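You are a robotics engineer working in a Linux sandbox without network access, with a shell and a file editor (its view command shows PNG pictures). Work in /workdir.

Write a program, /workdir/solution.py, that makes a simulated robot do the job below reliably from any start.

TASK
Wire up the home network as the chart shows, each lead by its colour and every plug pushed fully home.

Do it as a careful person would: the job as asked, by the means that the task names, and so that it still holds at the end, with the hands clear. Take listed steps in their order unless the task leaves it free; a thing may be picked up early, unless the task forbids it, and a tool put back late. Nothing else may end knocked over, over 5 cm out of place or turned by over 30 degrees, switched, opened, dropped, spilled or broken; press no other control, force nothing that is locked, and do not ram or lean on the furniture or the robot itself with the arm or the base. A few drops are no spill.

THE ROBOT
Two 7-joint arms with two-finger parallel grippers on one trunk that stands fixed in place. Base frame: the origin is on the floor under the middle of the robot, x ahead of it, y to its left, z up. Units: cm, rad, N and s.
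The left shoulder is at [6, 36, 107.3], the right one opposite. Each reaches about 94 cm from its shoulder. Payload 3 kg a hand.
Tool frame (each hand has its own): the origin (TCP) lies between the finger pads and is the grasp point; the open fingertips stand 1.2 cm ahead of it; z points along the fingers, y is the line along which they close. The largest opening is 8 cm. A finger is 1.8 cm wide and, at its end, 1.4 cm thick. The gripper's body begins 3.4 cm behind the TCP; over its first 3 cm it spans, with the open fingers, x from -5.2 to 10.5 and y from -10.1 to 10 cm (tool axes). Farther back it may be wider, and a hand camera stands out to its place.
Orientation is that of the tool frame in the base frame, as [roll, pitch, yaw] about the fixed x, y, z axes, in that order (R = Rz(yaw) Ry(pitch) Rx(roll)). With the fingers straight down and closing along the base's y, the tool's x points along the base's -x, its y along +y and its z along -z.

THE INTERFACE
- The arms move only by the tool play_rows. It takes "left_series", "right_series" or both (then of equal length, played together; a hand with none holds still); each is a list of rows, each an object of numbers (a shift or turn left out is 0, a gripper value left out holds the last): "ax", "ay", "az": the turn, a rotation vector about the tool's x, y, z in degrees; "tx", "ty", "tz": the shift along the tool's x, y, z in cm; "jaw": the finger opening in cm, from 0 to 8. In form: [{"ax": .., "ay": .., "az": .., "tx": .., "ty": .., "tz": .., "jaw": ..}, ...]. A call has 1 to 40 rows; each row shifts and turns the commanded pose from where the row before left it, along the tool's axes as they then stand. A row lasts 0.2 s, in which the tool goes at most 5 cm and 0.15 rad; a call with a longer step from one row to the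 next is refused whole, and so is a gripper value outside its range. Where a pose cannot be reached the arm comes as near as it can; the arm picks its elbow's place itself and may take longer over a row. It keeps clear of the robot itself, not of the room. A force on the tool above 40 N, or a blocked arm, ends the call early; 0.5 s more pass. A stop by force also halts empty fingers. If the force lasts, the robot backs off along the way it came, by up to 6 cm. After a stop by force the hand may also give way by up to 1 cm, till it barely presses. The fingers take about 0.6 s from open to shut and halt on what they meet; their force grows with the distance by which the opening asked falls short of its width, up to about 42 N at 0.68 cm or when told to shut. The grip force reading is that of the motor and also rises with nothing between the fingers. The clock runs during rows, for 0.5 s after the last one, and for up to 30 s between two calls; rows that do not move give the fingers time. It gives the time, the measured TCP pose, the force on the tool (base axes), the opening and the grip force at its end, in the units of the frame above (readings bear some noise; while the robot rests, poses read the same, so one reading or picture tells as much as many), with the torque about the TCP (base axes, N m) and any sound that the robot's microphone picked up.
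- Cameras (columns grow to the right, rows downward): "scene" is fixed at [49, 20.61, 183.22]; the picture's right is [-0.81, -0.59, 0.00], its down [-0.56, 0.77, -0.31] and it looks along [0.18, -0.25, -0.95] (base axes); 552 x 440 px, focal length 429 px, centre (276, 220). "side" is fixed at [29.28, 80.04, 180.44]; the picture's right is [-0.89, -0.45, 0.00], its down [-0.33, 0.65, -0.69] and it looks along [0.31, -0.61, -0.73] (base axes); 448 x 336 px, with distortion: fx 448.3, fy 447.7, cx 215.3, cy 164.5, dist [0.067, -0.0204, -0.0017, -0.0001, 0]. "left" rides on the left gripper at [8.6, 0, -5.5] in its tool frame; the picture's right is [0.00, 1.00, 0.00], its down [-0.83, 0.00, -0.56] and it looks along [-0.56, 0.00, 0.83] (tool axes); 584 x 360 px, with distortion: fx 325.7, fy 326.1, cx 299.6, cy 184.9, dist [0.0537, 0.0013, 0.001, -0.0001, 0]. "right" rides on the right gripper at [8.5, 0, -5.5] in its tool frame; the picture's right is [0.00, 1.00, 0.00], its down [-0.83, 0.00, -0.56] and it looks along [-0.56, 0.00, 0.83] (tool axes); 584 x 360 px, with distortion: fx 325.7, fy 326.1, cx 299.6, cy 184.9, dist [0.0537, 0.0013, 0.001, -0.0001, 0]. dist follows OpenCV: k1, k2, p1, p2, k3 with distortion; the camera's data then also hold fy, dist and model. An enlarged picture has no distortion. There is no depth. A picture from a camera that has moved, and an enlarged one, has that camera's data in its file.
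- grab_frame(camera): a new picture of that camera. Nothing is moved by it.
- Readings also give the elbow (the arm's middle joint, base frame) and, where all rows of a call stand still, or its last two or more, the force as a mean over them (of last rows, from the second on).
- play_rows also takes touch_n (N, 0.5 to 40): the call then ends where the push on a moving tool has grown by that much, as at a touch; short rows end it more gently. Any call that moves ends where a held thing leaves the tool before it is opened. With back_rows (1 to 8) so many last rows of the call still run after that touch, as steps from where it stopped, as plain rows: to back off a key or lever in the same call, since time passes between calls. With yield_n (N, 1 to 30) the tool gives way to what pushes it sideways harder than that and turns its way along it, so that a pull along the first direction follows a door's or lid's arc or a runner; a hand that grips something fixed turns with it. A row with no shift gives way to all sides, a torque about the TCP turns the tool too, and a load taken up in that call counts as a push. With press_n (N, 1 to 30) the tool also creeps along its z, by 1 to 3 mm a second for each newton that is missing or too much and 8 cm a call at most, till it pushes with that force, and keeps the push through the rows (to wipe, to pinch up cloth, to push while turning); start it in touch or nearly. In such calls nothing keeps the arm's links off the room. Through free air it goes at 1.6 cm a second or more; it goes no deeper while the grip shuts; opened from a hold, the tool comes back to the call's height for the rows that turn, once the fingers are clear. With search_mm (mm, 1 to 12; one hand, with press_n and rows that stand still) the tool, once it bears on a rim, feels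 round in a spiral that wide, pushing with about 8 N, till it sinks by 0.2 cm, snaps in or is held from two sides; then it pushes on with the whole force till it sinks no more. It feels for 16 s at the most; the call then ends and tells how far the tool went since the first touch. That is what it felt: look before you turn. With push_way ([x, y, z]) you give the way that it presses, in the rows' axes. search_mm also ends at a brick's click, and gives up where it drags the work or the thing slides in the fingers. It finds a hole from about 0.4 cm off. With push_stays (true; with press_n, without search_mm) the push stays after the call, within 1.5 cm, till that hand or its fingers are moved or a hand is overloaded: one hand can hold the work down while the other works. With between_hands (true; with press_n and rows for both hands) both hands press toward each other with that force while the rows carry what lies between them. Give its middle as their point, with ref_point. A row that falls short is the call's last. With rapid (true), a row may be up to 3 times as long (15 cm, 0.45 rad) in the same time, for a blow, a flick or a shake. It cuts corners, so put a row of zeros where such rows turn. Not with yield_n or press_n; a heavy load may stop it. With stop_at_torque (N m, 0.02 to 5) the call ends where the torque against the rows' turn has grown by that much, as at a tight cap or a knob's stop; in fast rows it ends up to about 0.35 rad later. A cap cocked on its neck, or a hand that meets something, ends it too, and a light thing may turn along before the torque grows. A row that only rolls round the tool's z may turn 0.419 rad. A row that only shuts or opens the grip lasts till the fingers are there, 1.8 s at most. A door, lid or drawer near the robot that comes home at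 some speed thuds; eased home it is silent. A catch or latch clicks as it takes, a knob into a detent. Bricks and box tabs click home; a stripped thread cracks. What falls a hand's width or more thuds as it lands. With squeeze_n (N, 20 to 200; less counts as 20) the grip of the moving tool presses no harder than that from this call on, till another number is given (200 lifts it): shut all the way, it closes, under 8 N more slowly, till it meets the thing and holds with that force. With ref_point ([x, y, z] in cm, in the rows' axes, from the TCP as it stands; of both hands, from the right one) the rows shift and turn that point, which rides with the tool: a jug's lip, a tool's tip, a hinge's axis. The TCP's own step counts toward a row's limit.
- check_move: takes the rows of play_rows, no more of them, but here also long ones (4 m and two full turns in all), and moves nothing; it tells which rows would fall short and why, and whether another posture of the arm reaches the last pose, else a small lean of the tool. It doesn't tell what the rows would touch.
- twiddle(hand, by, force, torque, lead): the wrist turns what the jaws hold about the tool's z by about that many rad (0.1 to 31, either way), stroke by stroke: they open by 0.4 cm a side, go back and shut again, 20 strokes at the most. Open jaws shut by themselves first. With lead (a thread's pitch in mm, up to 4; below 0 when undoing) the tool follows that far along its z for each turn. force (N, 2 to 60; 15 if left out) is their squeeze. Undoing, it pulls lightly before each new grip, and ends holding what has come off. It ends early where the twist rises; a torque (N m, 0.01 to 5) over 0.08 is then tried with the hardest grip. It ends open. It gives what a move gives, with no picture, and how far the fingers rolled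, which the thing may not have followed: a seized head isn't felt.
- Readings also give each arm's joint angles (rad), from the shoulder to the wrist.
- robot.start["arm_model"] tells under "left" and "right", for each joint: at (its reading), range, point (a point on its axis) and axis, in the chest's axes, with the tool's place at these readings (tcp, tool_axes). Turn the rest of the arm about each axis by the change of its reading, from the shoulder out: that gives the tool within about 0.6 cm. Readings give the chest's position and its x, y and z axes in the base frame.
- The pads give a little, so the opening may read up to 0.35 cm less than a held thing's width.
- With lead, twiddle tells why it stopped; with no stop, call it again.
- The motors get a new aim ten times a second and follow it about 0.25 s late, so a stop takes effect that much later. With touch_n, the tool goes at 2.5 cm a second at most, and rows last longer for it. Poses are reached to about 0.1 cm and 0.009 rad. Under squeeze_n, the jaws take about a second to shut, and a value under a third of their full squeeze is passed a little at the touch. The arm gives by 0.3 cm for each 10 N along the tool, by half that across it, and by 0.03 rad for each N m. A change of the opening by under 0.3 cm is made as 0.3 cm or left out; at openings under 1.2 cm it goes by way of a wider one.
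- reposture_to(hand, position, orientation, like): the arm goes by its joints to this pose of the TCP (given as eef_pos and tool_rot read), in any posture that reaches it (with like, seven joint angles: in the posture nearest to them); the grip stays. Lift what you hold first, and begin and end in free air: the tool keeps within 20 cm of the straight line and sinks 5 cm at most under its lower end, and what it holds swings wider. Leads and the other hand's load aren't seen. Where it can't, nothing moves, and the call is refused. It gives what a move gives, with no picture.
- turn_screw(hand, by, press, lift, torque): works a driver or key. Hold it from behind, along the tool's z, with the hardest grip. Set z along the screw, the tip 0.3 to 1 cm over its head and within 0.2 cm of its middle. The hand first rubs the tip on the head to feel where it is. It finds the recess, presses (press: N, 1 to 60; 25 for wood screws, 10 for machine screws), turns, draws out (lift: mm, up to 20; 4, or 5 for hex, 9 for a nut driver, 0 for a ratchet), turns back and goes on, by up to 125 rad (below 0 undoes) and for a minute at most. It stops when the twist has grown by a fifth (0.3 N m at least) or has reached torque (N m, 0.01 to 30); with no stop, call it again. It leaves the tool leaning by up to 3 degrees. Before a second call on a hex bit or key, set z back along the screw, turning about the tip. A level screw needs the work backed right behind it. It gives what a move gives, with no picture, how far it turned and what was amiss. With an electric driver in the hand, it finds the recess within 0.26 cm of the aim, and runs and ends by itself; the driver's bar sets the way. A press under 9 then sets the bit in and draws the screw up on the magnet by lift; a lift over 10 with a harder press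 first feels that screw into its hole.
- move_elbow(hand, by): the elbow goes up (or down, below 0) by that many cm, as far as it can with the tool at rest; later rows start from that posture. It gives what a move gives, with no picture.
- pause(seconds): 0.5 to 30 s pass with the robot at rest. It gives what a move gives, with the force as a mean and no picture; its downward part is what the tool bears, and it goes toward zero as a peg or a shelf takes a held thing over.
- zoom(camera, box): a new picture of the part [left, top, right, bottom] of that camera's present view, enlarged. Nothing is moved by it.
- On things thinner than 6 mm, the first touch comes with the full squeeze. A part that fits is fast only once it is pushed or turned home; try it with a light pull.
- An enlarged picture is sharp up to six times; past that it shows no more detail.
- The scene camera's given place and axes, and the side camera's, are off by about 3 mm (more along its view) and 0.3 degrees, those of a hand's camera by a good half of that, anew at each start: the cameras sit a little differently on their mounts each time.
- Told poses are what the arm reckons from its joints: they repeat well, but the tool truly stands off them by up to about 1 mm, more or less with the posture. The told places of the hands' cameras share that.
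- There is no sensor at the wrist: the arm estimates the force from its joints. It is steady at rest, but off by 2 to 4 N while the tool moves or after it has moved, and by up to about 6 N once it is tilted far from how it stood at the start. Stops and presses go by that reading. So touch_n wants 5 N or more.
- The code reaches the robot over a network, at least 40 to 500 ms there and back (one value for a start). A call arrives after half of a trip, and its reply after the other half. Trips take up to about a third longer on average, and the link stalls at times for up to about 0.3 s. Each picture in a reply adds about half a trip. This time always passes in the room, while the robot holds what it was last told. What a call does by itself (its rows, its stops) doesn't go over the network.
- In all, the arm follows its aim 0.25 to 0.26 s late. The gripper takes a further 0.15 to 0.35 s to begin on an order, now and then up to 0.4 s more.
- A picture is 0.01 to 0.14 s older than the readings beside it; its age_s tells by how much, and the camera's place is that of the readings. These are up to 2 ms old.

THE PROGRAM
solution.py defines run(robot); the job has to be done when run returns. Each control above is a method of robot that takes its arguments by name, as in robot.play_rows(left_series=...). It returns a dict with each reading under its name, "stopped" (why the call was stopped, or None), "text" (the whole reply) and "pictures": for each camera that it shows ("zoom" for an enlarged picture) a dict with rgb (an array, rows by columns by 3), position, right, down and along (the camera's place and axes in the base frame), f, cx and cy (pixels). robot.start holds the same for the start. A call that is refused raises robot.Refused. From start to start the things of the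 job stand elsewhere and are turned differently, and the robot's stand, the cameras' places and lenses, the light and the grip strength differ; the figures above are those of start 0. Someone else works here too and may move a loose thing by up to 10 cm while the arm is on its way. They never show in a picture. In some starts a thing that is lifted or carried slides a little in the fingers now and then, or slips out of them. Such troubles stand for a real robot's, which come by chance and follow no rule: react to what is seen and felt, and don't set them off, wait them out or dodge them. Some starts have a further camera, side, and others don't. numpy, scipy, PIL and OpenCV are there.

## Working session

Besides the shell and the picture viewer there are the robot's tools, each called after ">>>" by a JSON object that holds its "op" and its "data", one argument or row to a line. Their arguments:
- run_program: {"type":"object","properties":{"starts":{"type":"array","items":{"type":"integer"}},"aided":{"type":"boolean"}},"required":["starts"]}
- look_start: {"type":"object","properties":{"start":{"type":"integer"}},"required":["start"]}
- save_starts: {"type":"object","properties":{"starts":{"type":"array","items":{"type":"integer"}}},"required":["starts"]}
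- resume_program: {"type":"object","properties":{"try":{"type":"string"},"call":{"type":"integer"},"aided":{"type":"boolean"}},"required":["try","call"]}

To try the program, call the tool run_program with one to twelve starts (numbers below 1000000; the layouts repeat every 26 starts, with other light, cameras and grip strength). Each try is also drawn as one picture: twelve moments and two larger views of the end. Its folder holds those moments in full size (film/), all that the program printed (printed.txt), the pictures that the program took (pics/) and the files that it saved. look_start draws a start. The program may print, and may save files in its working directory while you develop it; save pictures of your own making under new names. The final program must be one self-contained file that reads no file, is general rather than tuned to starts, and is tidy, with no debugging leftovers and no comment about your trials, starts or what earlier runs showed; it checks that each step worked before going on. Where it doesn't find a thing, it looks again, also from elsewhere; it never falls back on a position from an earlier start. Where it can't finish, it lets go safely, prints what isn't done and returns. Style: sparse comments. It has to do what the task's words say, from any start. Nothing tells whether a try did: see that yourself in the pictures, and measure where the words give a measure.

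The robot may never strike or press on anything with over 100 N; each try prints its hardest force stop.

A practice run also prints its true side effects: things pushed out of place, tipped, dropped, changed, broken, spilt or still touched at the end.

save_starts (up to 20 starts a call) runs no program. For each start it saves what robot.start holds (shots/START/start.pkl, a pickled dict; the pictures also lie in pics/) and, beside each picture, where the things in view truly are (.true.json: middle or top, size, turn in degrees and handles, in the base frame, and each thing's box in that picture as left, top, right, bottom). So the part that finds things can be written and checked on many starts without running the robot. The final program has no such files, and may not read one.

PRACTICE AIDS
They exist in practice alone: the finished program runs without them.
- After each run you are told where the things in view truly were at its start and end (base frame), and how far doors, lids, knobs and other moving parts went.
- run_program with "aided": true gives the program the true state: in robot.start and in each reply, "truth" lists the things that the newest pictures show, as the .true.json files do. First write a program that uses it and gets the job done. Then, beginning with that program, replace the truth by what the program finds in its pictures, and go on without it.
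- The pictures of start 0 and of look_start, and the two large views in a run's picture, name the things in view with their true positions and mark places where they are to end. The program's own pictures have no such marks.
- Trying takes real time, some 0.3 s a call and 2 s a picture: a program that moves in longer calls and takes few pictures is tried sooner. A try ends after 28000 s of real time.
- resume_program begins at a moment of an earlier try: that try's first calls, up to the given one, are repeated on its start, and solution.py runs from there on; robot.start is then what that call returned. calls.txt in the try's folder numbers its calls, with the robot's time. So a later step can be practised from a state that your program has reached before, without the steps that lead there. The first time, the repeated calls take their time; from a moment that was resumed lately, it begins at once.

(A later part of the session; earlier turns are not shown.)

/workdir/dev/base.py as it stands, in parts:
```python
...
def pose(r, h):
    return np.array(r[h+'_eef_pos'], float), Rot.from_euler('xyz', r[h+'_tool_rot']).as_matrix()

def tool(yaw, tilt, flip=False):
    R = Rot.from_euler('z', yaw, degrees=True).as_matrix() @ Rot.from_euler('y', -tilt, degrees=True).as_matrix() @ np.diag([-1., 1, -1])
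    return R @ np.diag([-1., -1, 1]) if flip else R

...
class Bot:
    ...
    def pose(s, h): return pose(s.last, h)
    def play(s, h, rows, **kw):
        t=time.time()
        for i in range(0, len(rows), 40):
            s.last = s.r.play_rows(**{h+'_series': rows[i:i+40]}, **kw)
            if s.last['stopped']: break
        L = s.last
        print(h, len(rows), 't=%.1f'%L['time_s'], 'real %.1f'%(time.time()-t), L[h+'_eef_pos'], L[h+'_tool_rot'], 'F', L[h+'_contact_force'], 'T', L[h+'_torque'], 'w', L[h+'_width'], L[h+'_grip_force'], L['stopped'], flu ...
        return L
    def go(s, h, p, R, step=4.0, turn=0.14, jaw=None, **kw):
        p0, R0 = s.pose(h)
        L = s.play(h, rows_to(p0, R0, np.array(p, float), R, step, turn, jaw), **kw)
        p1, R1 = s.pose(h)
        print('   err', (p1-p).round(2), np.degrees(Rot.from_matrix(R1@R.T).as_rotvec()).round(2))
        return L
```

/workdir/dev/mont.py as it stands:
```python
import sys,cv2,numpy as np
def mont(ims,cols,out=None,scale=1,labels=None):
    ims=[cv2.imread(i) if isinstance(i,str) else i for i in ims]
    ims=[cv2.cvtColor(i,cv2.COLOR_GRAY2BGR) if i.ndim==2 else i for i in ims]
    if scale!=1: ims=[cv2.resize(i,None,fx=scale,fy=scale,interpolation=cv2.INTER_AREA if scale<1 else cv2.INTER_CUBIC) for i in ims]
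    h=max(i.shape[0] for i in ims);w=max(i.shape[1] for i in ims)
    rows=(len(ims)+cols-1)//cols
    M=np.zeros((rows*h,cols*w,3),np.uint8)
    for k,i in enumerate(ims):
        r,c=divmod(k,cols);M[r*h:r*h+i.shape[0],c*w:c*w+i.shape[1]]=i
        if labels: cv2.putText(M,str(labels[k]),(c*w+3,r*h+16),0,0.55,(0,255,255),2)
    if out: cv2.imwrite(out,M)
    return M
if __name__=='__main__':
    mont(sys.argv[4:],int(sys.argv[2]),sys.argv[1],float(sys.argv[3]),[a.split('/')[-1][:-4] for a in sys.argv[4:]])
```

```bash
cd /workdir; ls runs/003_start0 runs/003_start0/pics; head -40 runs/003_start0/printed.txt | cut -c1-250; python3 dev/mont.py v/a.png 3 1 runs/003_start0/pics/*.png
```

```text
runs/003_start0:
calls.txt
film
film.png
pics
printed.txt
solution.py

runs/003_start0/pics:
000_left.json
000_left.png
000_right.json
000_right.png
000_scene.json
000_scene.png
000_side.json
000_side.png
001_zoom.json
001_zoom.png
005_left.json
005_left.png
008_right.json
008_right.png
009_zoom.json
009_zoom.png
010_side.json
010_side.png
012_left.json
012_left.png
015_right.json
015_right.png
017_right.json
017_right.png
020_right.json
020_right.png
024_right.json
024_right.png
025_zoom.json
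025_zoom.png
026_left.json
026_left.png
028_right.json
028_right.png
029_zoom.json
029_zoom.png
['Refused', 'start']
1.91 times; it has an f, cx and cy of its own
{'position': array([ 49.  ,  20.61, 183.22]), 'right': array([-0.8091, -0.5876,  0.    ]), 'down': array([-0.5585,  0.7689, -0.3112]), 'along': array([ 0.1829, -0.2518, -0.9503]), 'f': 820.3, 'cx': 528.0, 'cy': 420.9, 'age_s': 0.065, 'rgb': (440, 552
left 10 t=2.8 real 1.1 [67.98, 11.88, 85.0] [-3.141, 0.437, 3.142] F [-1.5, 0.3, 1.0] T [-0.09, -0.14, -0.12] w 8.0 0.0 None
   err [-0.02 -0.12  0.  ] [-0.03 -0.04  0.01]
time_s: 2.8
left_eef_pos: [67.98, 11.88, 85.0]
left_tool_rot: [-3.141, 0.437, 3.142]
left_contact_force: [-1.5, 0.3, 1.0]
left_torque: [-0.09, -0.14, -0.12]
left_width: 8.0
left_grip_force: 0.0
left_joint angles: [0.475, 0.569, -0.138, 2.023, -0.506, 0.168, 0.857]
left_elbow: [27.81, 26.09, 129.48]
right_eef_pos: [47.93, -32.99, 108.93]
right_tool_rot: [3.141, 0.0, 3.141]
right_contact_force: [-0.7, 1.0, 0.7]
right_torque: [-0.11, -0.14, -0.02]
right_width: 8.0
right_grip_force: 0.1
right_joint angles: [-0.005, -0.403, 0.07, 2.442, 0.03, 1.101, 0.045]
right_elbow: [1.21, -35.39, 139.61]
left joints allow a turn about the tool's z of: [4.887, -2.443]
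chest position: [-0.01, 0.0, 107.29]
chest axes: [[1.0, -0.0001, 0.0002], [0.0001, 1.0, 0.0], [-0.0002, 0.0, 1.0]]
dict_keys(['stopped', 'text', 'time_s', 'left_eef_pos', 'left_tool_rot', 'left_contact_force', 'left_torque', 'left_width', 'left_grip_force', 'left_joint angles', 'left_elbow', 'right_eef_pos', 'right_tool_rot', 'right_contact_force', 'right_torque'
left 1 t=3.7 real 0.4 [68.0, 12.06, 85.05] [-3.14, 0.44, -3.14] F [-1.9, 1.4, -0.2] T [-0.03, -0.49, -0.09] w 8.0 0.0 None
   err [0.   0.06 0.05] [-0.08 -0.21  0.05]
left 1 t=4.5 real 0.4 [68.01, 12.04, 84.92] [-3.14, 0.44, -3.14] F [-1.9, 0.9, -0.1] T [-0.03, -0.4, -0.09] w 8.0 0.1 None
   err [ 0.01  0.04 -0.08] [-0.08 -0.21  0.05]
taken
dict_keys(['stopped', 'text', 'taken', 'truth', 'pictures'])
right 9 t=7.2 real 1.0 [69.98, -21.89, 85.16] [3.136, 0.698, -3.14] F [-0.6, 1.6, 1.4] T [-0.05, -0.39, -0.27] w 8.0 0.1 None
   err [-0.02  0.11  0.16] [0.25 0.01 0.3 ]
{'position': array([ 59.96, -22.16,  83.78]), 'right': array([-0.0041,  1.    , -0.0011]), 'down': array([0.2725, 0.0021, 0.9622]), 'along': array([ 0.9622,  0.0036, -0.2725]), 'f': 842.1, 'cx': 290.9, 'cy': 320.3, 'age_s': 0.038, 'rgb': (359, 584, 3
left 13 t=11.0 real 1.4 [67.51, 21.18, 79.0] [-3.14, 0.0, -1.379] F [-0.3, 0.6, -0.3] T [0.12, -0.03, 0.03] w 8.0 0.0 None
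   err [ 0.01 -0.02  0.  ] [ 0.02 -0.09 -0.01]
right 12 t=14.2 real 1.3 [68.62, -15.11, 79.01] [-3.138, -0.002, 1.616] F [-0.6, 0.0, 0.7] T [0.04, -0.2, 0.11] w 8.0 0.2 None
   err [0.02 0.09 0.01] [ 0.1   0.21 -0.41]
right 11 t=17.2 real 1.3 [60.85, -15.78, 79.02] [-3.138, 0.009, -3.138] F [-0.7, 0.3, 0.2] T [-0.01, -0.28, 0.07] w 8.0 0.0 None
```

View /workdir/v/a.png

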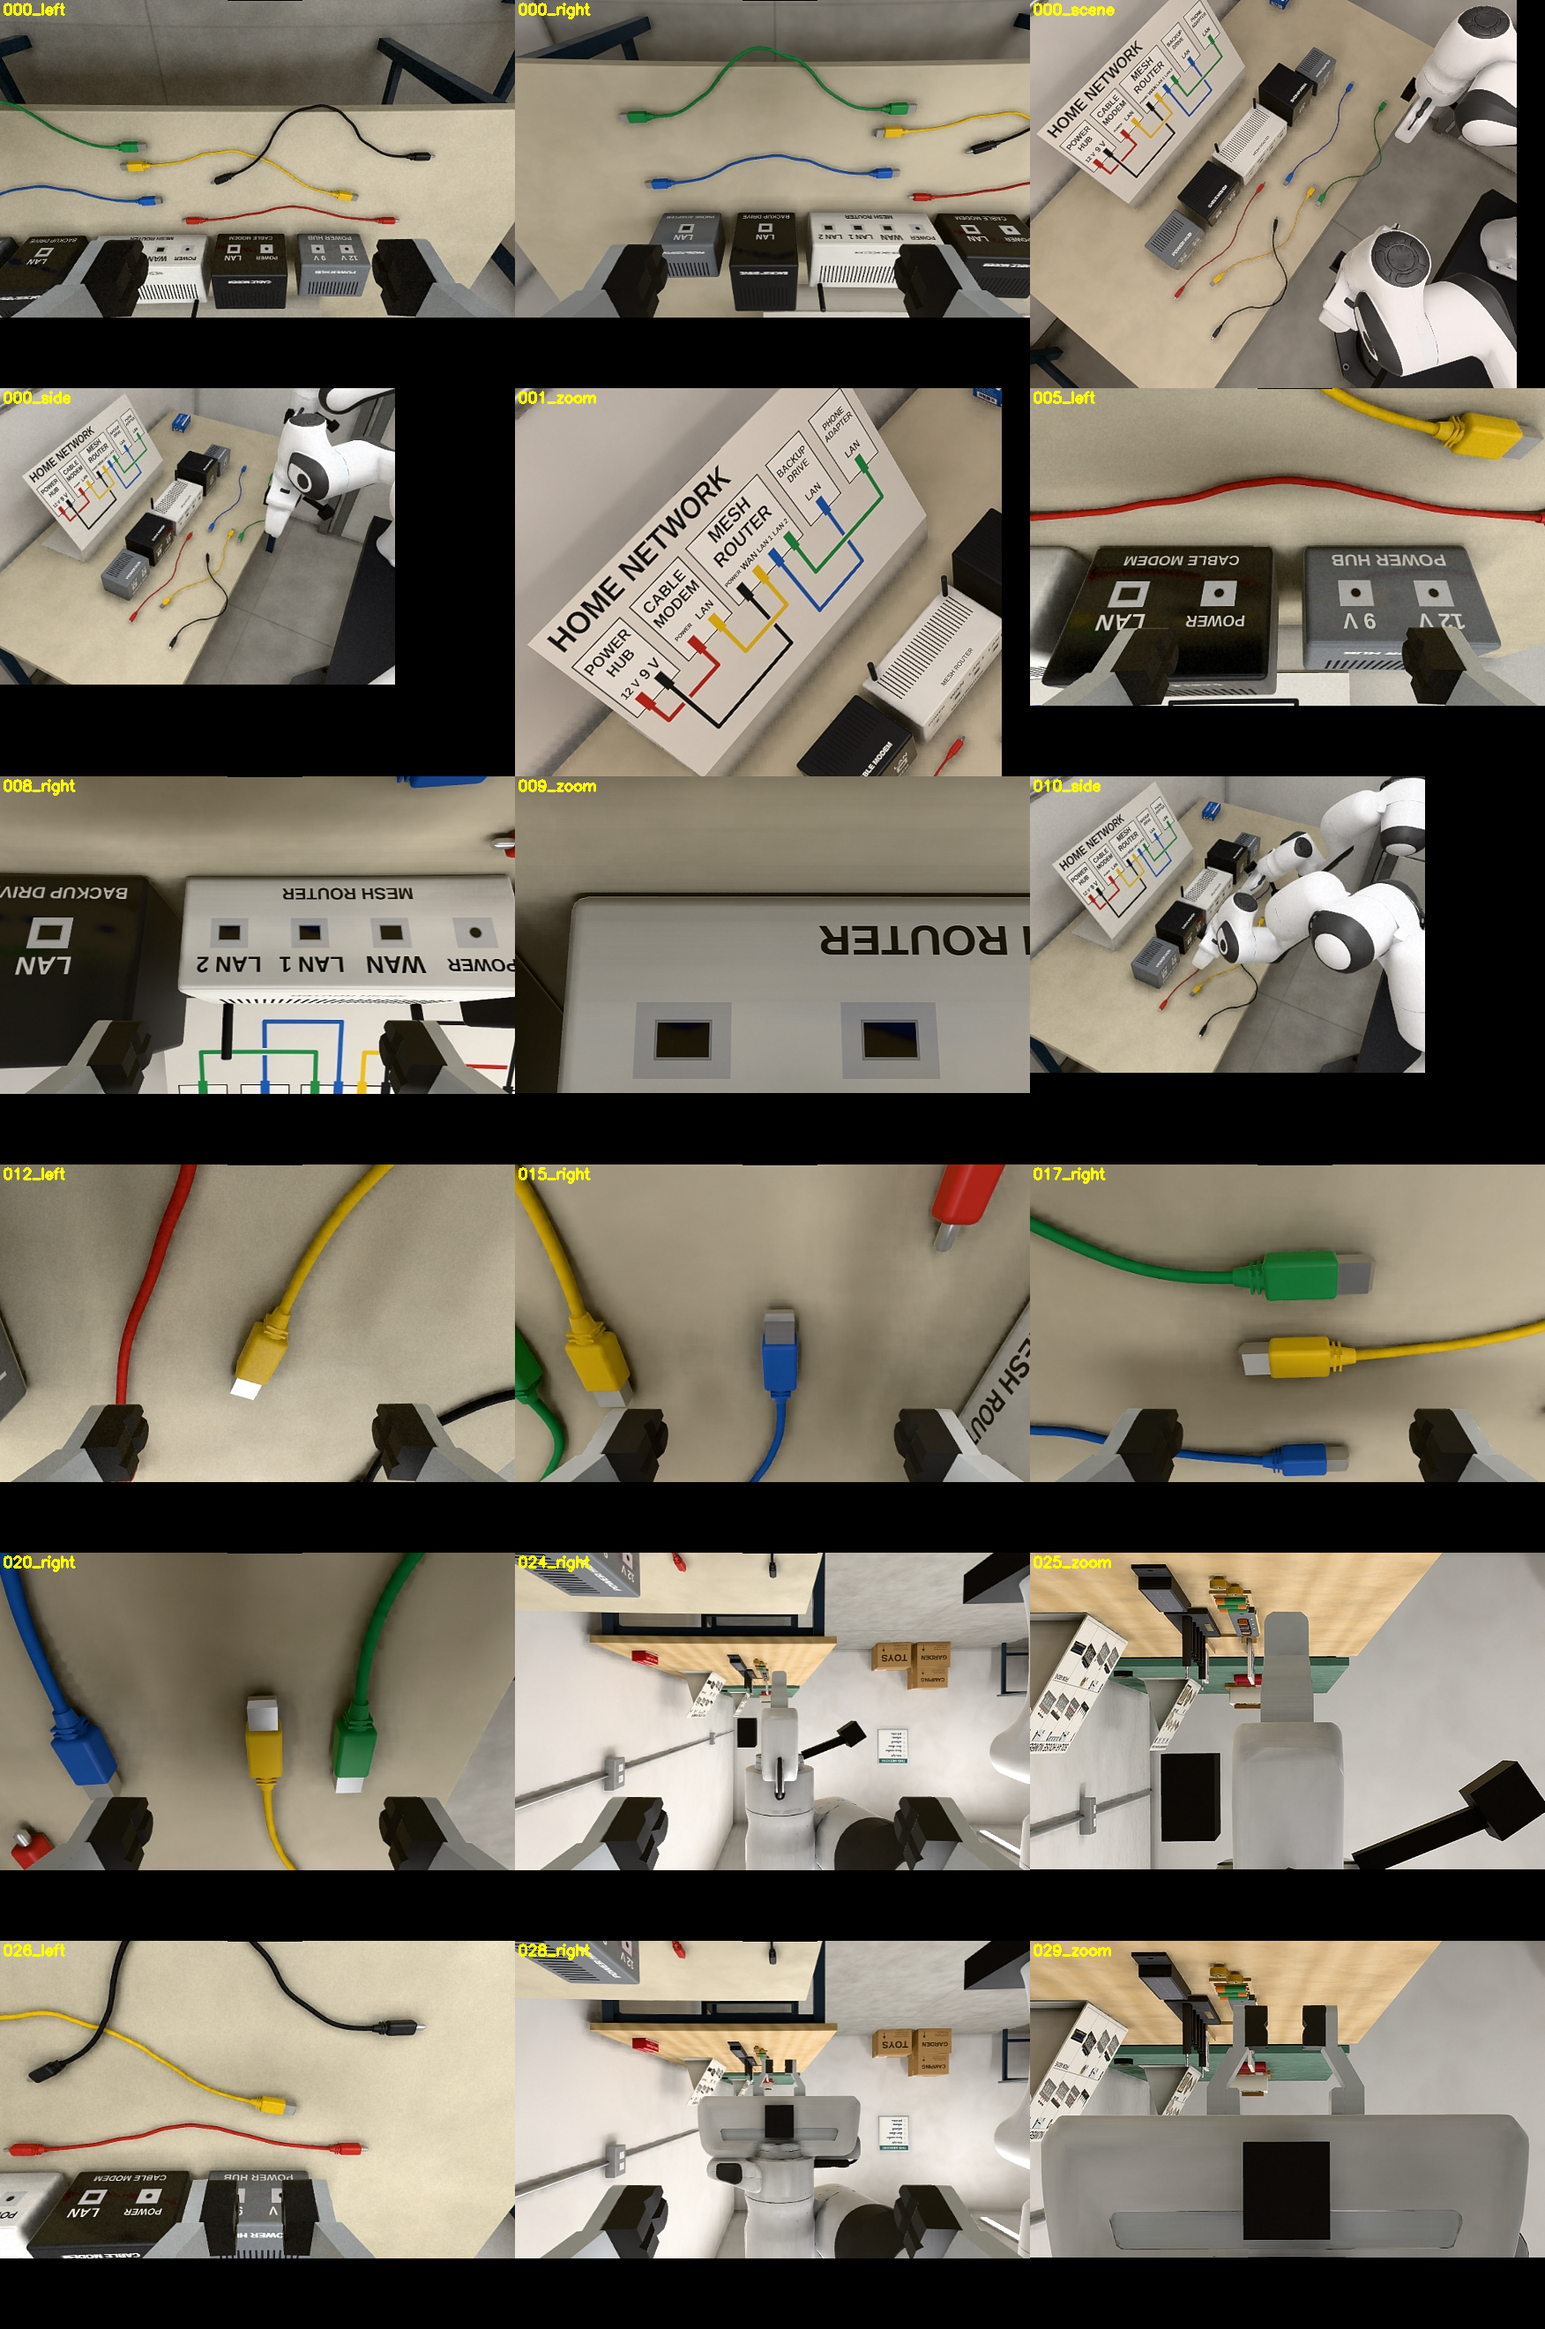

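```bash
cd /workdir; cat > dev/camu.py <<'E'
import json,cv2,numpy as np
class Cam:
    def __init__(s,d,rgb=None):
        s.p=np.array(d['position'],float); R=np.array([d['right'],d['down'],d['along']],float)
        u,_,v=np.linalg.svd(R); s.R=u@v
        s.K=np.array([[d['f'],0,d['cx']-0.5],[0,d.get('fy',d['f']),d['cy']-0.5],[0,0,1]]); s.D=np.array(d.get('dist',[0]*5),float)
        s.rgb=d.get('rgb',rgb)
    def proj(s,P):
        P=np.asarray(P,float); Q=(P.reshape(-1,3)-s.p)@s.R.T
        return cv2.projectPoints(Q,np.zeros(3),np.zeros(3),s.K,s.D)[0].reshape(P.shape[:-1]+(2,))
    def ray(s,uv):
        uv=np.asarray(uv,float); n=cv2.undistortPoints(uv.reshape(-1,1,2),s.K,s.D).reshape(-1,2)
        return (np.c_[n,np.ones(len(n))]@s.R).reshape(uv.shape[:-1]+(3,))
    def hit(s,uv,ax,val):
        r=s.ray(uv); return s.p+r*((val-s.p[ax])/r[...,ax])[...,None]
def load(b):
    b=b.replace('.png','')
    return Cam(json.load(open(b+'.json')),cv2.imread(b+'.png')[...,::-1].copy())
def tri(cs,uvs):
    A=np.zeros((3,3));b=np.zeros(3)
    for c,u in zip(cs,uvs):
        r=c.ray(u);r/=np.linalg.norm(r);M=np.eye(3)-np.outer(r,r);A+=M;b+=M@c.p
    return np.linalg.solve(A,b)
def ortho(c,o,ex,ey,W,H,res,grid=1.0,lab=(0,0,1,1)):
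    xs=(np.arange(int(W/res))+.5)*res; ys=(np.arange(int(H/res))+.5)*res
    P=np.array(o)+xs[None,:,None]*np.array(ex)+ys[:,None,None]*np.array(ey)
    Q=(P-c.p)@c.R.T; x=Q[...,0]/Q[...,2]; y=Q[...,1]/Q[...,2]; r2=x*x+y*y; k=1+c.D[0]*r2+c.D[1]*r2*r2
    u=c.K[0,0]*(x*k+2*c.D[2]*x*y+c.D[3]*(r2+2*x*x))+c.K[0,2]; v=c.K[1,1]*(y*k+c.D[2]*(r2+2*y*y)+2*c.D[3]*x*y)+c.K[1,2]
    im=cv2.remap(c.rgb[...,::-1].copy(),u.astype('f4'),v.astype('f4'),cv2.INTER_CUBIC)
    if grid:
        ov=im.copy()
        for g in np.arange(0,W,grid): cv2.line(ov,(int(round(g/res)),0),(int(round(g/res)),9999),(255,0,255),1); cv2.putText(im,'%g'%(lab[0]+lab[2]*g),(int(g/res)+2,12),0,.4,(255,0,0),1)
        for g in np.arange(0,H,grid): cv2.line(ov,(0,int(round(g/res))),(9999,int(round(g/res))),(255,0,255),1); cv2.putText(im,'%g'%(lab[1]+lab[3]*g),(2,int(g/res)-2),0,.4,(255,0,0),1)
        im=cv2.addWeighted(im,.75,ov,.25,0)
    return im
E
cd dev; python3 -c "
from camu import *; from mont import mont
d='../runs/003_start0/pics/'
c=load(d+'024_right'); a=ortho(c,[57.97+8,20.04,94.94+20],[-1,0,0],[0,0,-1],22,23,.03,1,(-8,-20,1,1))
c=load(d+'025_zoom'); b=ortho(c,[57.97+8,20.04,94.94+10],[-1,0,0],[0,0,-1],20,13,.022,1,(-8,-10,1,1))
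c=load(d+'028_right'); e=ortho(c,[58+12,19.91,94.96+20],[-1,0,0],[0,0,-1],24,23,.03,1,(-12,-20,1,1))
c=load(d+'029_zoom'); f=ortho(c,[58+5,19.91,94.96+5],[-1,0,0],[0,0,-1],10,7,.011,.5,(-5,-5,1,1))
mont([a,b,e,f],2,'../v/a.png')
"
```

```text
(no output)
```

View /workdir/v/a.png

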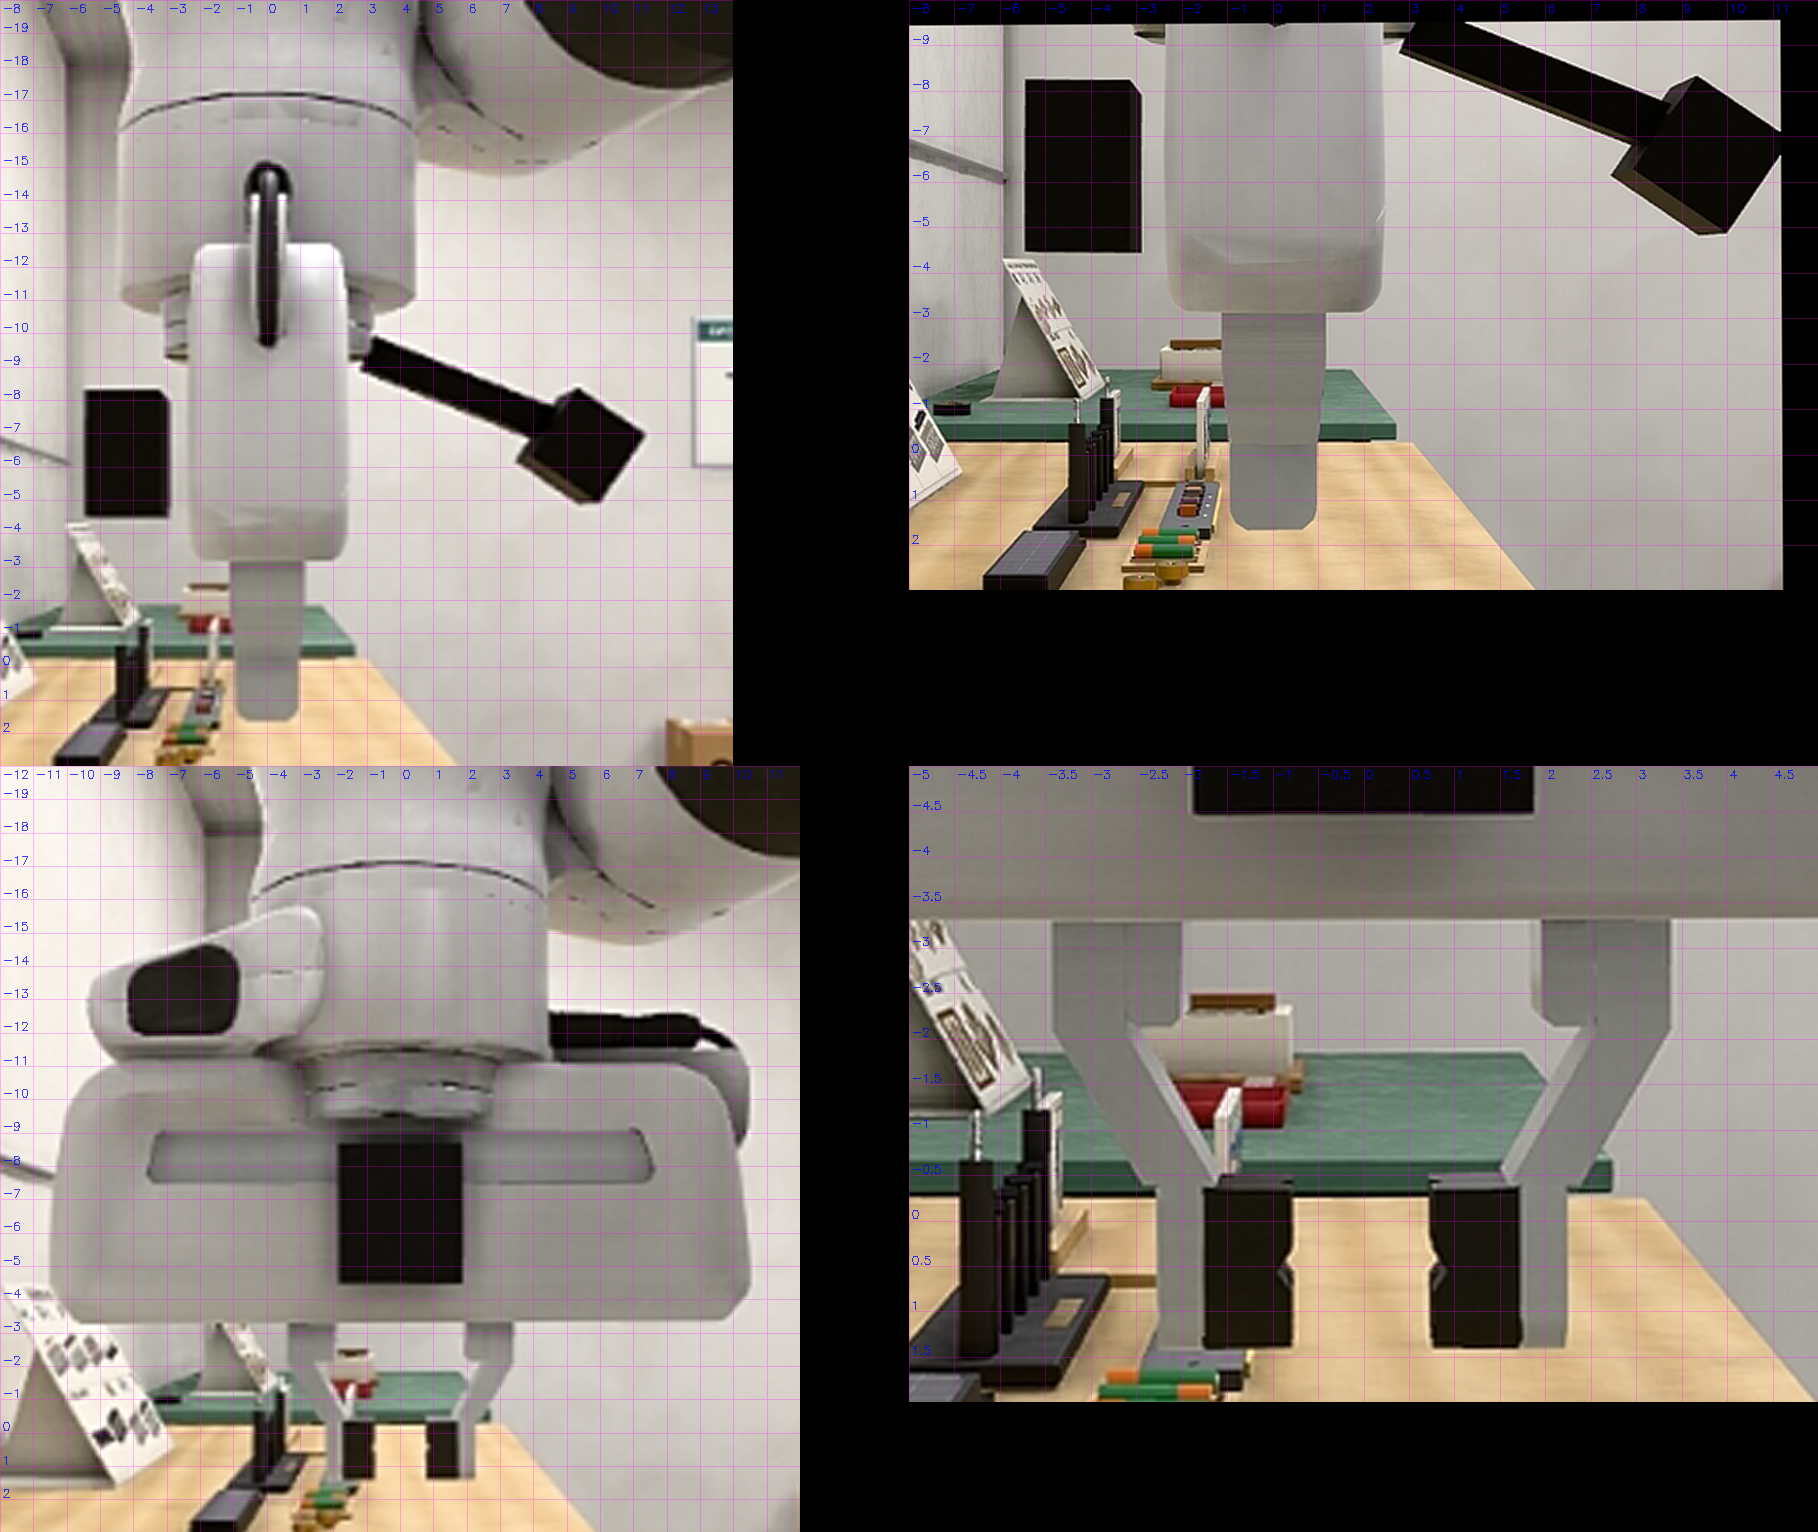

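```bash
cd /workdir/dev; python3 -c "
from camu import *; from mont import mont
d='../runs/003_start0/pics/'
k=1752/1568
a=load(d+'000_right'); b=load(d+'008_right')
print(tri([a,b],[(533/1.5,387/1.5),(232*k,946*k-880)]))
print(tri([a,b],[(426/1.5,387/1.5),(50*k,946*k-880)]))
print(tri([a,b],[(684/1.5,388/1.5),(483*k,946*k-880)]))
l=load(d+'000_left'); m=load(d+'005_left')
print(tri([l,m],[((1465-876)/1.5,423/1.5),(1455*k-1168,601*k-440)]))
print(tri([l,m],[((1274-876)/1.5,423/1.5),(1146*k-1168,602*k-440)]))
X=tri([a,b],[(533/1.5,387/1.5),(232*k,946*k-880)])[0]
o=[ortho(a,[X,0,90],[0,-1,0],[0,0,-1],60,18,.035,2,(0,90,-1,-1)),ortho(l,[X,30,90],[0,-1,0],[0,0,-1],60,18,.035,2,(30,90,-1,-1)),ortho(load(d+'009_zoom'),[X,-16,80.5],[0,-1,0],[0,0,-1],12,3.5,.007,.5,(-16,80.5,-1,-1))]
p=np.hstack([ortho(load(d+'017_right'),[59,-20,75.0],[0,1,0],[1,0,0],8,4,.009,.5,(-20,59,1,1)),ortho(load(d+'026_left'),[72,27,74.6],[0,1,0],[1,0,0],7,4,.009,.5,(27,72,1,1))])
mont(o+[p],1,'../v/a.png')
"
```

```text
[ 78.0037977  -24.29261898  78.23254494]
[ 77.86778948 -35.50256685  78.33961824]
[78.12474514 -8.44983769 78.1076343 ]
[77.80953    22.24468032 77.9389311 ]
[77.73802245  0.20100779 78.10639045]
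```

View /workdir/v/a.png

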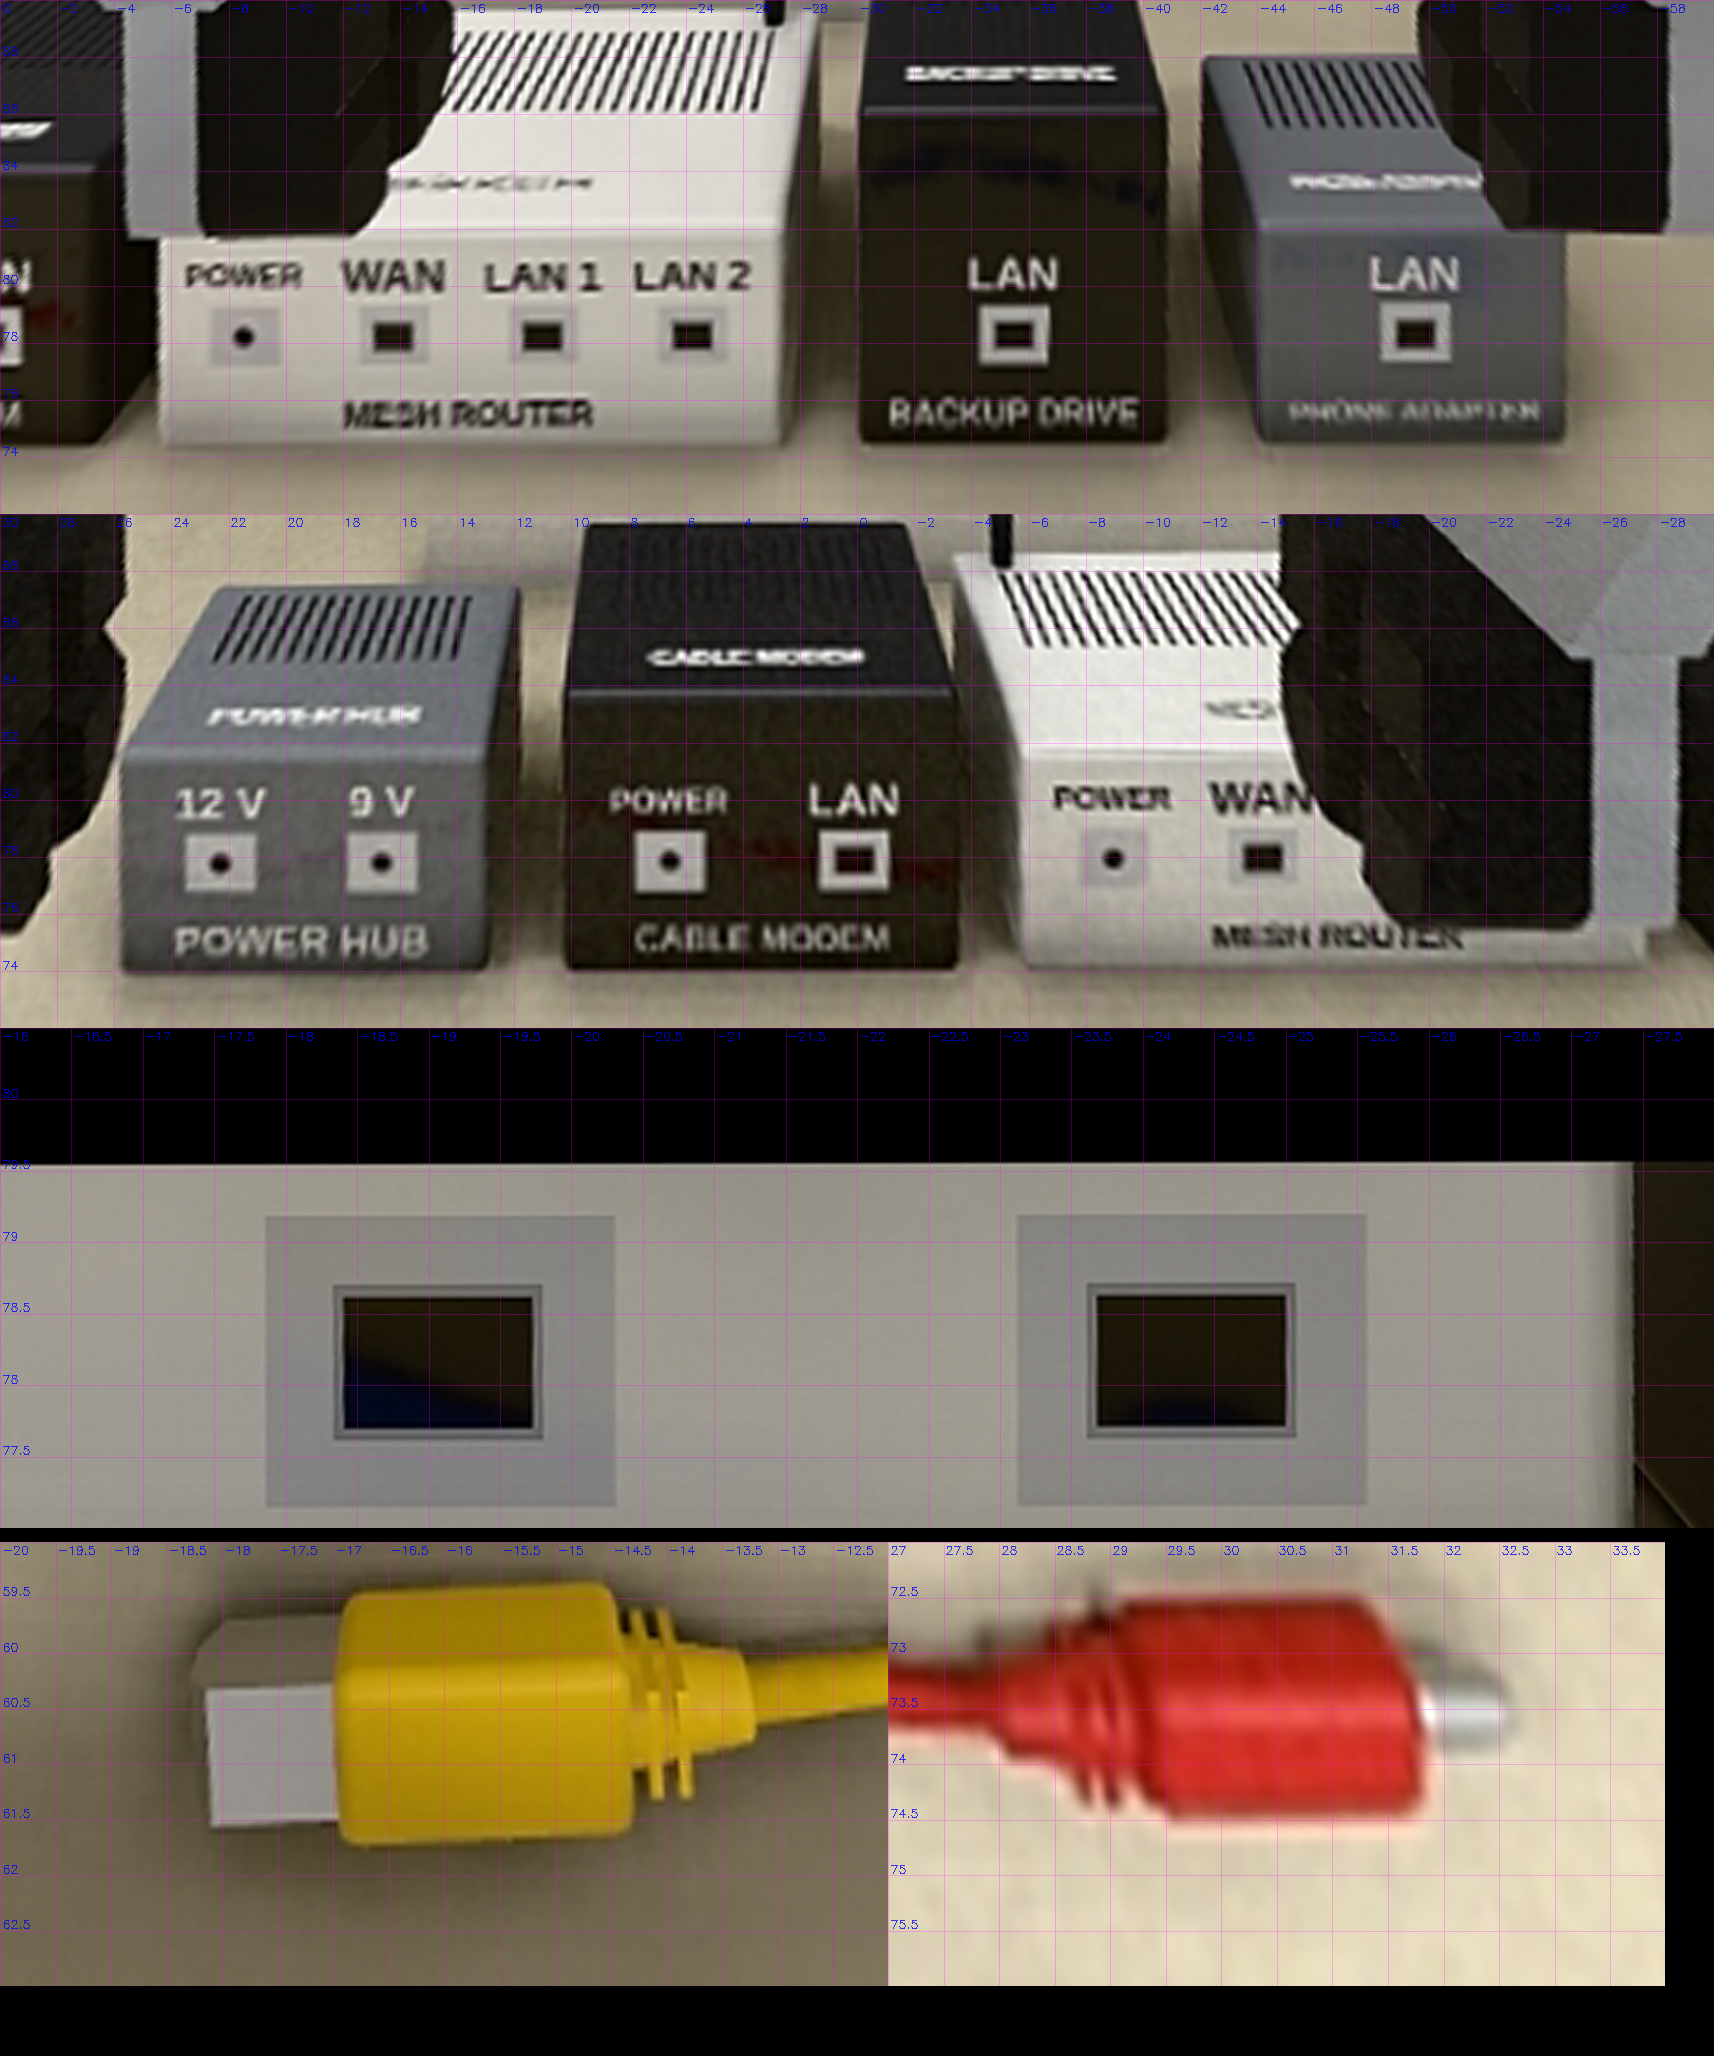

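```bash
cd /workdir; cat dev/base.py > solution.py; cat >> solution.py <<'E'

def plugs(robot, col):
    T = robot.grab_frame(camera='scene')['truth']
    if isinstance(T, dict): T = T['things']
    P = [t for t in T if t['name'] == col+' plug']
    print([(t['centre'], t['yaw'], t['tilt'], t['foot_top_z']) for t in P])
    return P

def look(robot, b, h, P, w=8):
    p, R = b.pose(h)
    c = p + R@[8.55, 0, -5.5]; A = R @ np.array([[0,1,0],[-.827,0,-.562],[-.562,0,.827]]).T
    q = A.T@(np.array(P)-c); u, v = 299.6+325.7*q[0]/q[2], 184.9+326*q[1]/q[2]; s = 326*w/2/q[2]
    r = robot.zoom(camera=h, box=[int(u-s), int(v-s*.6), int(u+s), int(v+s*.6)])
    print([(t['name'], t['centre'], t.get('yaw'), t.get('tilt')) for t in r['truth']])

def run(robot):
    b = Bot(robot)
    h = 'right'; th = 30
    b.go('left', [50, 25, 100], tool(0, 0))
    for k, py in enumerate([-24.3, -49.5]):
        P = plugs(robot, 'green')
        t = max(P, key=lambda t: t['centre'][1]) if k == 0 else min(P, key=lambda t: t['centre'][2])
        hd = t['yaw']+90; d = np.array([np.cos(np.radians(hd)), np.sin(np.radians(hd)), 0])
        g = np.array(t['centre']) + d*(1.3-2.2); g[2] = 75.55
        R = tool(hd, th)
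        b.go(h, g+[0, 0, 12], R, jaw=3.2)
        b.go(h, g+[0, 0, 2], R)
        robot.grab_frame(camera=h)
        b.go(h, g+[0,0,-0.6], R, step=.2, touch_n=6)
        p, _ = b.pose(h)
        b.play(h, [{}, {}])
        b.go(h, p+[0, 0, .2], R)
        b.play(h, [dict(jaw=0)])
        robot.grab_frame(camera=h)
        b.go(h, g+[0, 0, 5], R, step=2)
        robot.grab_frame(camera=h)
        R = tool(0, th)
        b.go(h, [66, py, 82], R, step=2)
        z = 78+(p[2]+.2-74.6)
        b.go(h, [77.9-1.2-2.2-.6, py, z], R, step=2)
        b.go(h, [77.9-1.2-2.2-.6, py, z], R, step=2)
        robot.grab_frame(camera=h)
        robot.zoom(camera=h, box=[220, 250, 380, 350])
        if k == 0:
            b.go('left', [70, 0, 88], tool(-75, 40))
            look(robot, b, 'left', [76, py, 78], 10)
        way = R.T @ [1, 0, 0]
        L = b.play(h, [{}]*5, press_n=25, search_mm=4, push_way=[float(x) for x in way]); print(L['text'])
        robot.zoom(camera=h, box=[220, 250, 380, 350])
        if k == 0: look(robot, b, 'left', [76, py, 78], 10)
        p, R = b.pose(h)
        L = b.go(h, p+[1.5, 0, 0], R, step=.15, touch_n=30); print(L['text'][-300:])
        if k == 0: look(robot, b, 'left', [76, py, 78], 10)
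        b.play(h, [dict(jaw=2.6)])
        p, R = b.pose(h)
        b.go(h, p+[-1, 0, 4], R, step=1)
        robot.grab_frame(camera=h)
        if k == 0:
            look(robot, b, 'left', [76, py, 78], 10)
            b.go('left', [50, 25, 100], tool(0, 0))
        b.go(h, [48, -33, 108], tool(0, 0))
        robot.grab_frame(camera=h)
    plugs(robot, 'green')
E
```

```text
(no output)
```

>>> {"op": "run_program", "data": {
  "starts": [0],
  "aided": true
}}

```text
start 0: the program ran to its end; ended at 102 s after 58 calls; force stops 1, the hardest at 41 N; side effects: none; picture: runs/004_start0/film.png
truly, at the start (base frame, cm): red lead middle [72.6, 11.4, 74.3]; red plug middle [73.9, 30.5, 74.6], turned 0.0 degrees; red plug middle [73.9, -7.7, 74.6], turned 180.0 degrees; black lead middle [55.5, 14.7, 74.4]; black plug middle [58.9, 32.5, 74.6], turned 1.0 degrees; black plug middle [63.6, -1.3, 74.7], turned -154.0 degrees; yellow lead middle [61.3, 3.2, 74.3]; yellow plug middle [67.5, 21.2, 74.6], turned -11.0 degrees; yellow plug middle [60.8, -15.7, 74.6], turned -178.0 degrees; blue lead middle [67.8, -34.6, 74.3]; blue plug middle [68.6, -15.2, 74.6], turned 3.0 degrees; blue plug middle [70.9, -53.7, 74.6], turned -177.0 degrees; green lead middle [53.6, -35.0, 74.2]; green plug middle [56.9, -15.5, 74.6], turned 2.0 degrees; green plug middle [58.3, -54.1, 74.6], turned -178.0 degrees
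truly, at the end (base frame, cm): red lead middle [72.6, 11.4, 74.3]; red plug middle [73.9, 30.5, 74.6], turned 0.0 degrees; red plug middle [73.9, -7.7, 74.6], turned 180.0 degrees; black lead middle [55.5, 14.7, 74.4]; black plug middle [58.9, 32.5, 74.6], turned 1.0 degrees; black plug middle [63.6, -1.3, 74.7], turned -154.0 degrees; yellow lead middle [61.3, 3.2, 74.3]; yellow plug middle [67.5, 21.2, 74.6], turned -11.0 degrees; yellow plug middle [60.8, -15.7, 74.6], turned -178.0 degrees; blue lead middle [67.8, -34.6, 74.3]; blue plug middle [68.6, -15.2, 74.6], turned 3.0 degrees; blue plug middle [70.9, -53.7, 74.6], turned -177.0 degrees; green lead middle [66.8, -37.0, 76.1]; green plug middle [76.8, -24.3, 78.2], turned -90.0 degrees; green plug middle [76.8, -49.5, 78.2], turned -88.0 degrees
.13, -0.12] w 0.26 42.1 None
   err [-0.41 -0.18 -0.07] [-0.33  0.49 -0.1 ]
right 1 t=74.7 real 2.4 [73.81, -49.46, 79.45] [3.138, 0.52, 3.136] F [-17.5, 1.7, 1.9] T [-0.08, -0.34, -0.03] w 0.26 42.4 None
   err [-0.09  0.04  0.  ] [ 0.18  0.21 -0.22]
right 5 t=91.9 real 46.6 [73.86, -49.69, 79.95] [3.136, 0.519, 3.142] F [-10.2, 3.1, -1.4] T [0.03, -0.16, -0.14] w 0.26 41.7 None
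time_s: 91.9
left_eef_pos: [49.94, 25.01, 99.98]
left_tool_rot: [-3.14, 0.005, 3.139]
left_contact_force: [0.8, 1.1, -0.3]
left_mean force: [0.86, 1.07, -0.28]
left_torque: [-0.1, -0.04, 0.18]
left_width: 8.0
left_grip_force: 0.1
left_joint angles: [0.361, -0.19, -0.115, 2.484, -0.028, 0.843, 0.265]
left_elbow: [8.3, 36.2, 139.89]
right_eef_pos: [73.86, -49.69, 79.95]
right_tool_rot: [3.136, 0.519, 3.142]
right_contact_force: [-10.2, 3.1, -1.4]
right_mean force: [-9.75, 0.61, -0.89]
right_torque: [0.03, -0.16, -0.14]
right_width: 0.26
right_grip_force: 41.7
right_joint angles: [0.101, 0.78, -0.232, 1.801, 1.307, 0.187, -1.279]
right_elbow: [34.0, -35.09, 124.1]
right joints allow a turn about the tool's z of: [3.316, -4.363]
the right tool went since the first touch: [0.03, -0.25, 0.51]
chest position: [-0.01, 0.0, 107.29]
chest axes: [[1.0, 0.0, 0.0002], [0.0, 1.0, 0.0], [-0.0002, 0.0, 1.0]]
right 10 t=95.2 real 7.6 [73.82, -49.86, 79.63] [3.131, 0.487, 3.136] F [-11.9, 1.9, -0.4] T [0.18, -0.11, -0.04] w 0.26 42.3 stopped in row 10 (right hand): the force on the tool passed its limit at 41 N (the readings are from after the stop); the commanded pose is now the measured one
   err [-1.54 -0.17 -0.32] [ 0.26  1.83 -0.21]
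: [-0.02, 0.01, 107.29]
chest axes: [[1.0, 0.0, 0.0003], [0.0, 1.0, -0.0001], [-0.0003, 0.0001, 1.0]]
stops so far: 1, the hardest at 41 N
stopped in row 10 (right hand): the force on the tool passed its limit at 41 N (the readings are from after the stop); the commanded pose is now the measured one
right 1 t=97.2 real 4.9 [73.76, -49.78, 79.63] [3.131, 0.489, 3.137] F [-1.2, 0.3, -0.3] T [0.1, -0.35, -0.06] w 2.56 0.1 None
right 5 t=98.9 real 1.4 [72.97, -49.8, 83.77] [3.131, 0.491, 3.136] F [0.0, 0.5, -0.1] T [0.02, -0.23, -0.09] w 2.56 0.1 None
   err [ 0.21 -0.02  0.14] [-0.   -0.11 -0.06]
right 10 t=101.7 real 2.3 [47.93, -33.07, 107.85] [-3.14, 0.009, 3.138] F [-0.6, -0.2, 0.5] T [-0.04, -0.15, 0.06] w 2.56 0.0 None
   err [-0.07 -0.07 -0.15] [-0.09 -0.52 -0.21]
[([76.8, -24.3, 78.2], -90.0, 90, [77.6, 78.8]), ([76.8, -49.5, 78.2], -88.0, 90, [77.6, 78.8])]
```

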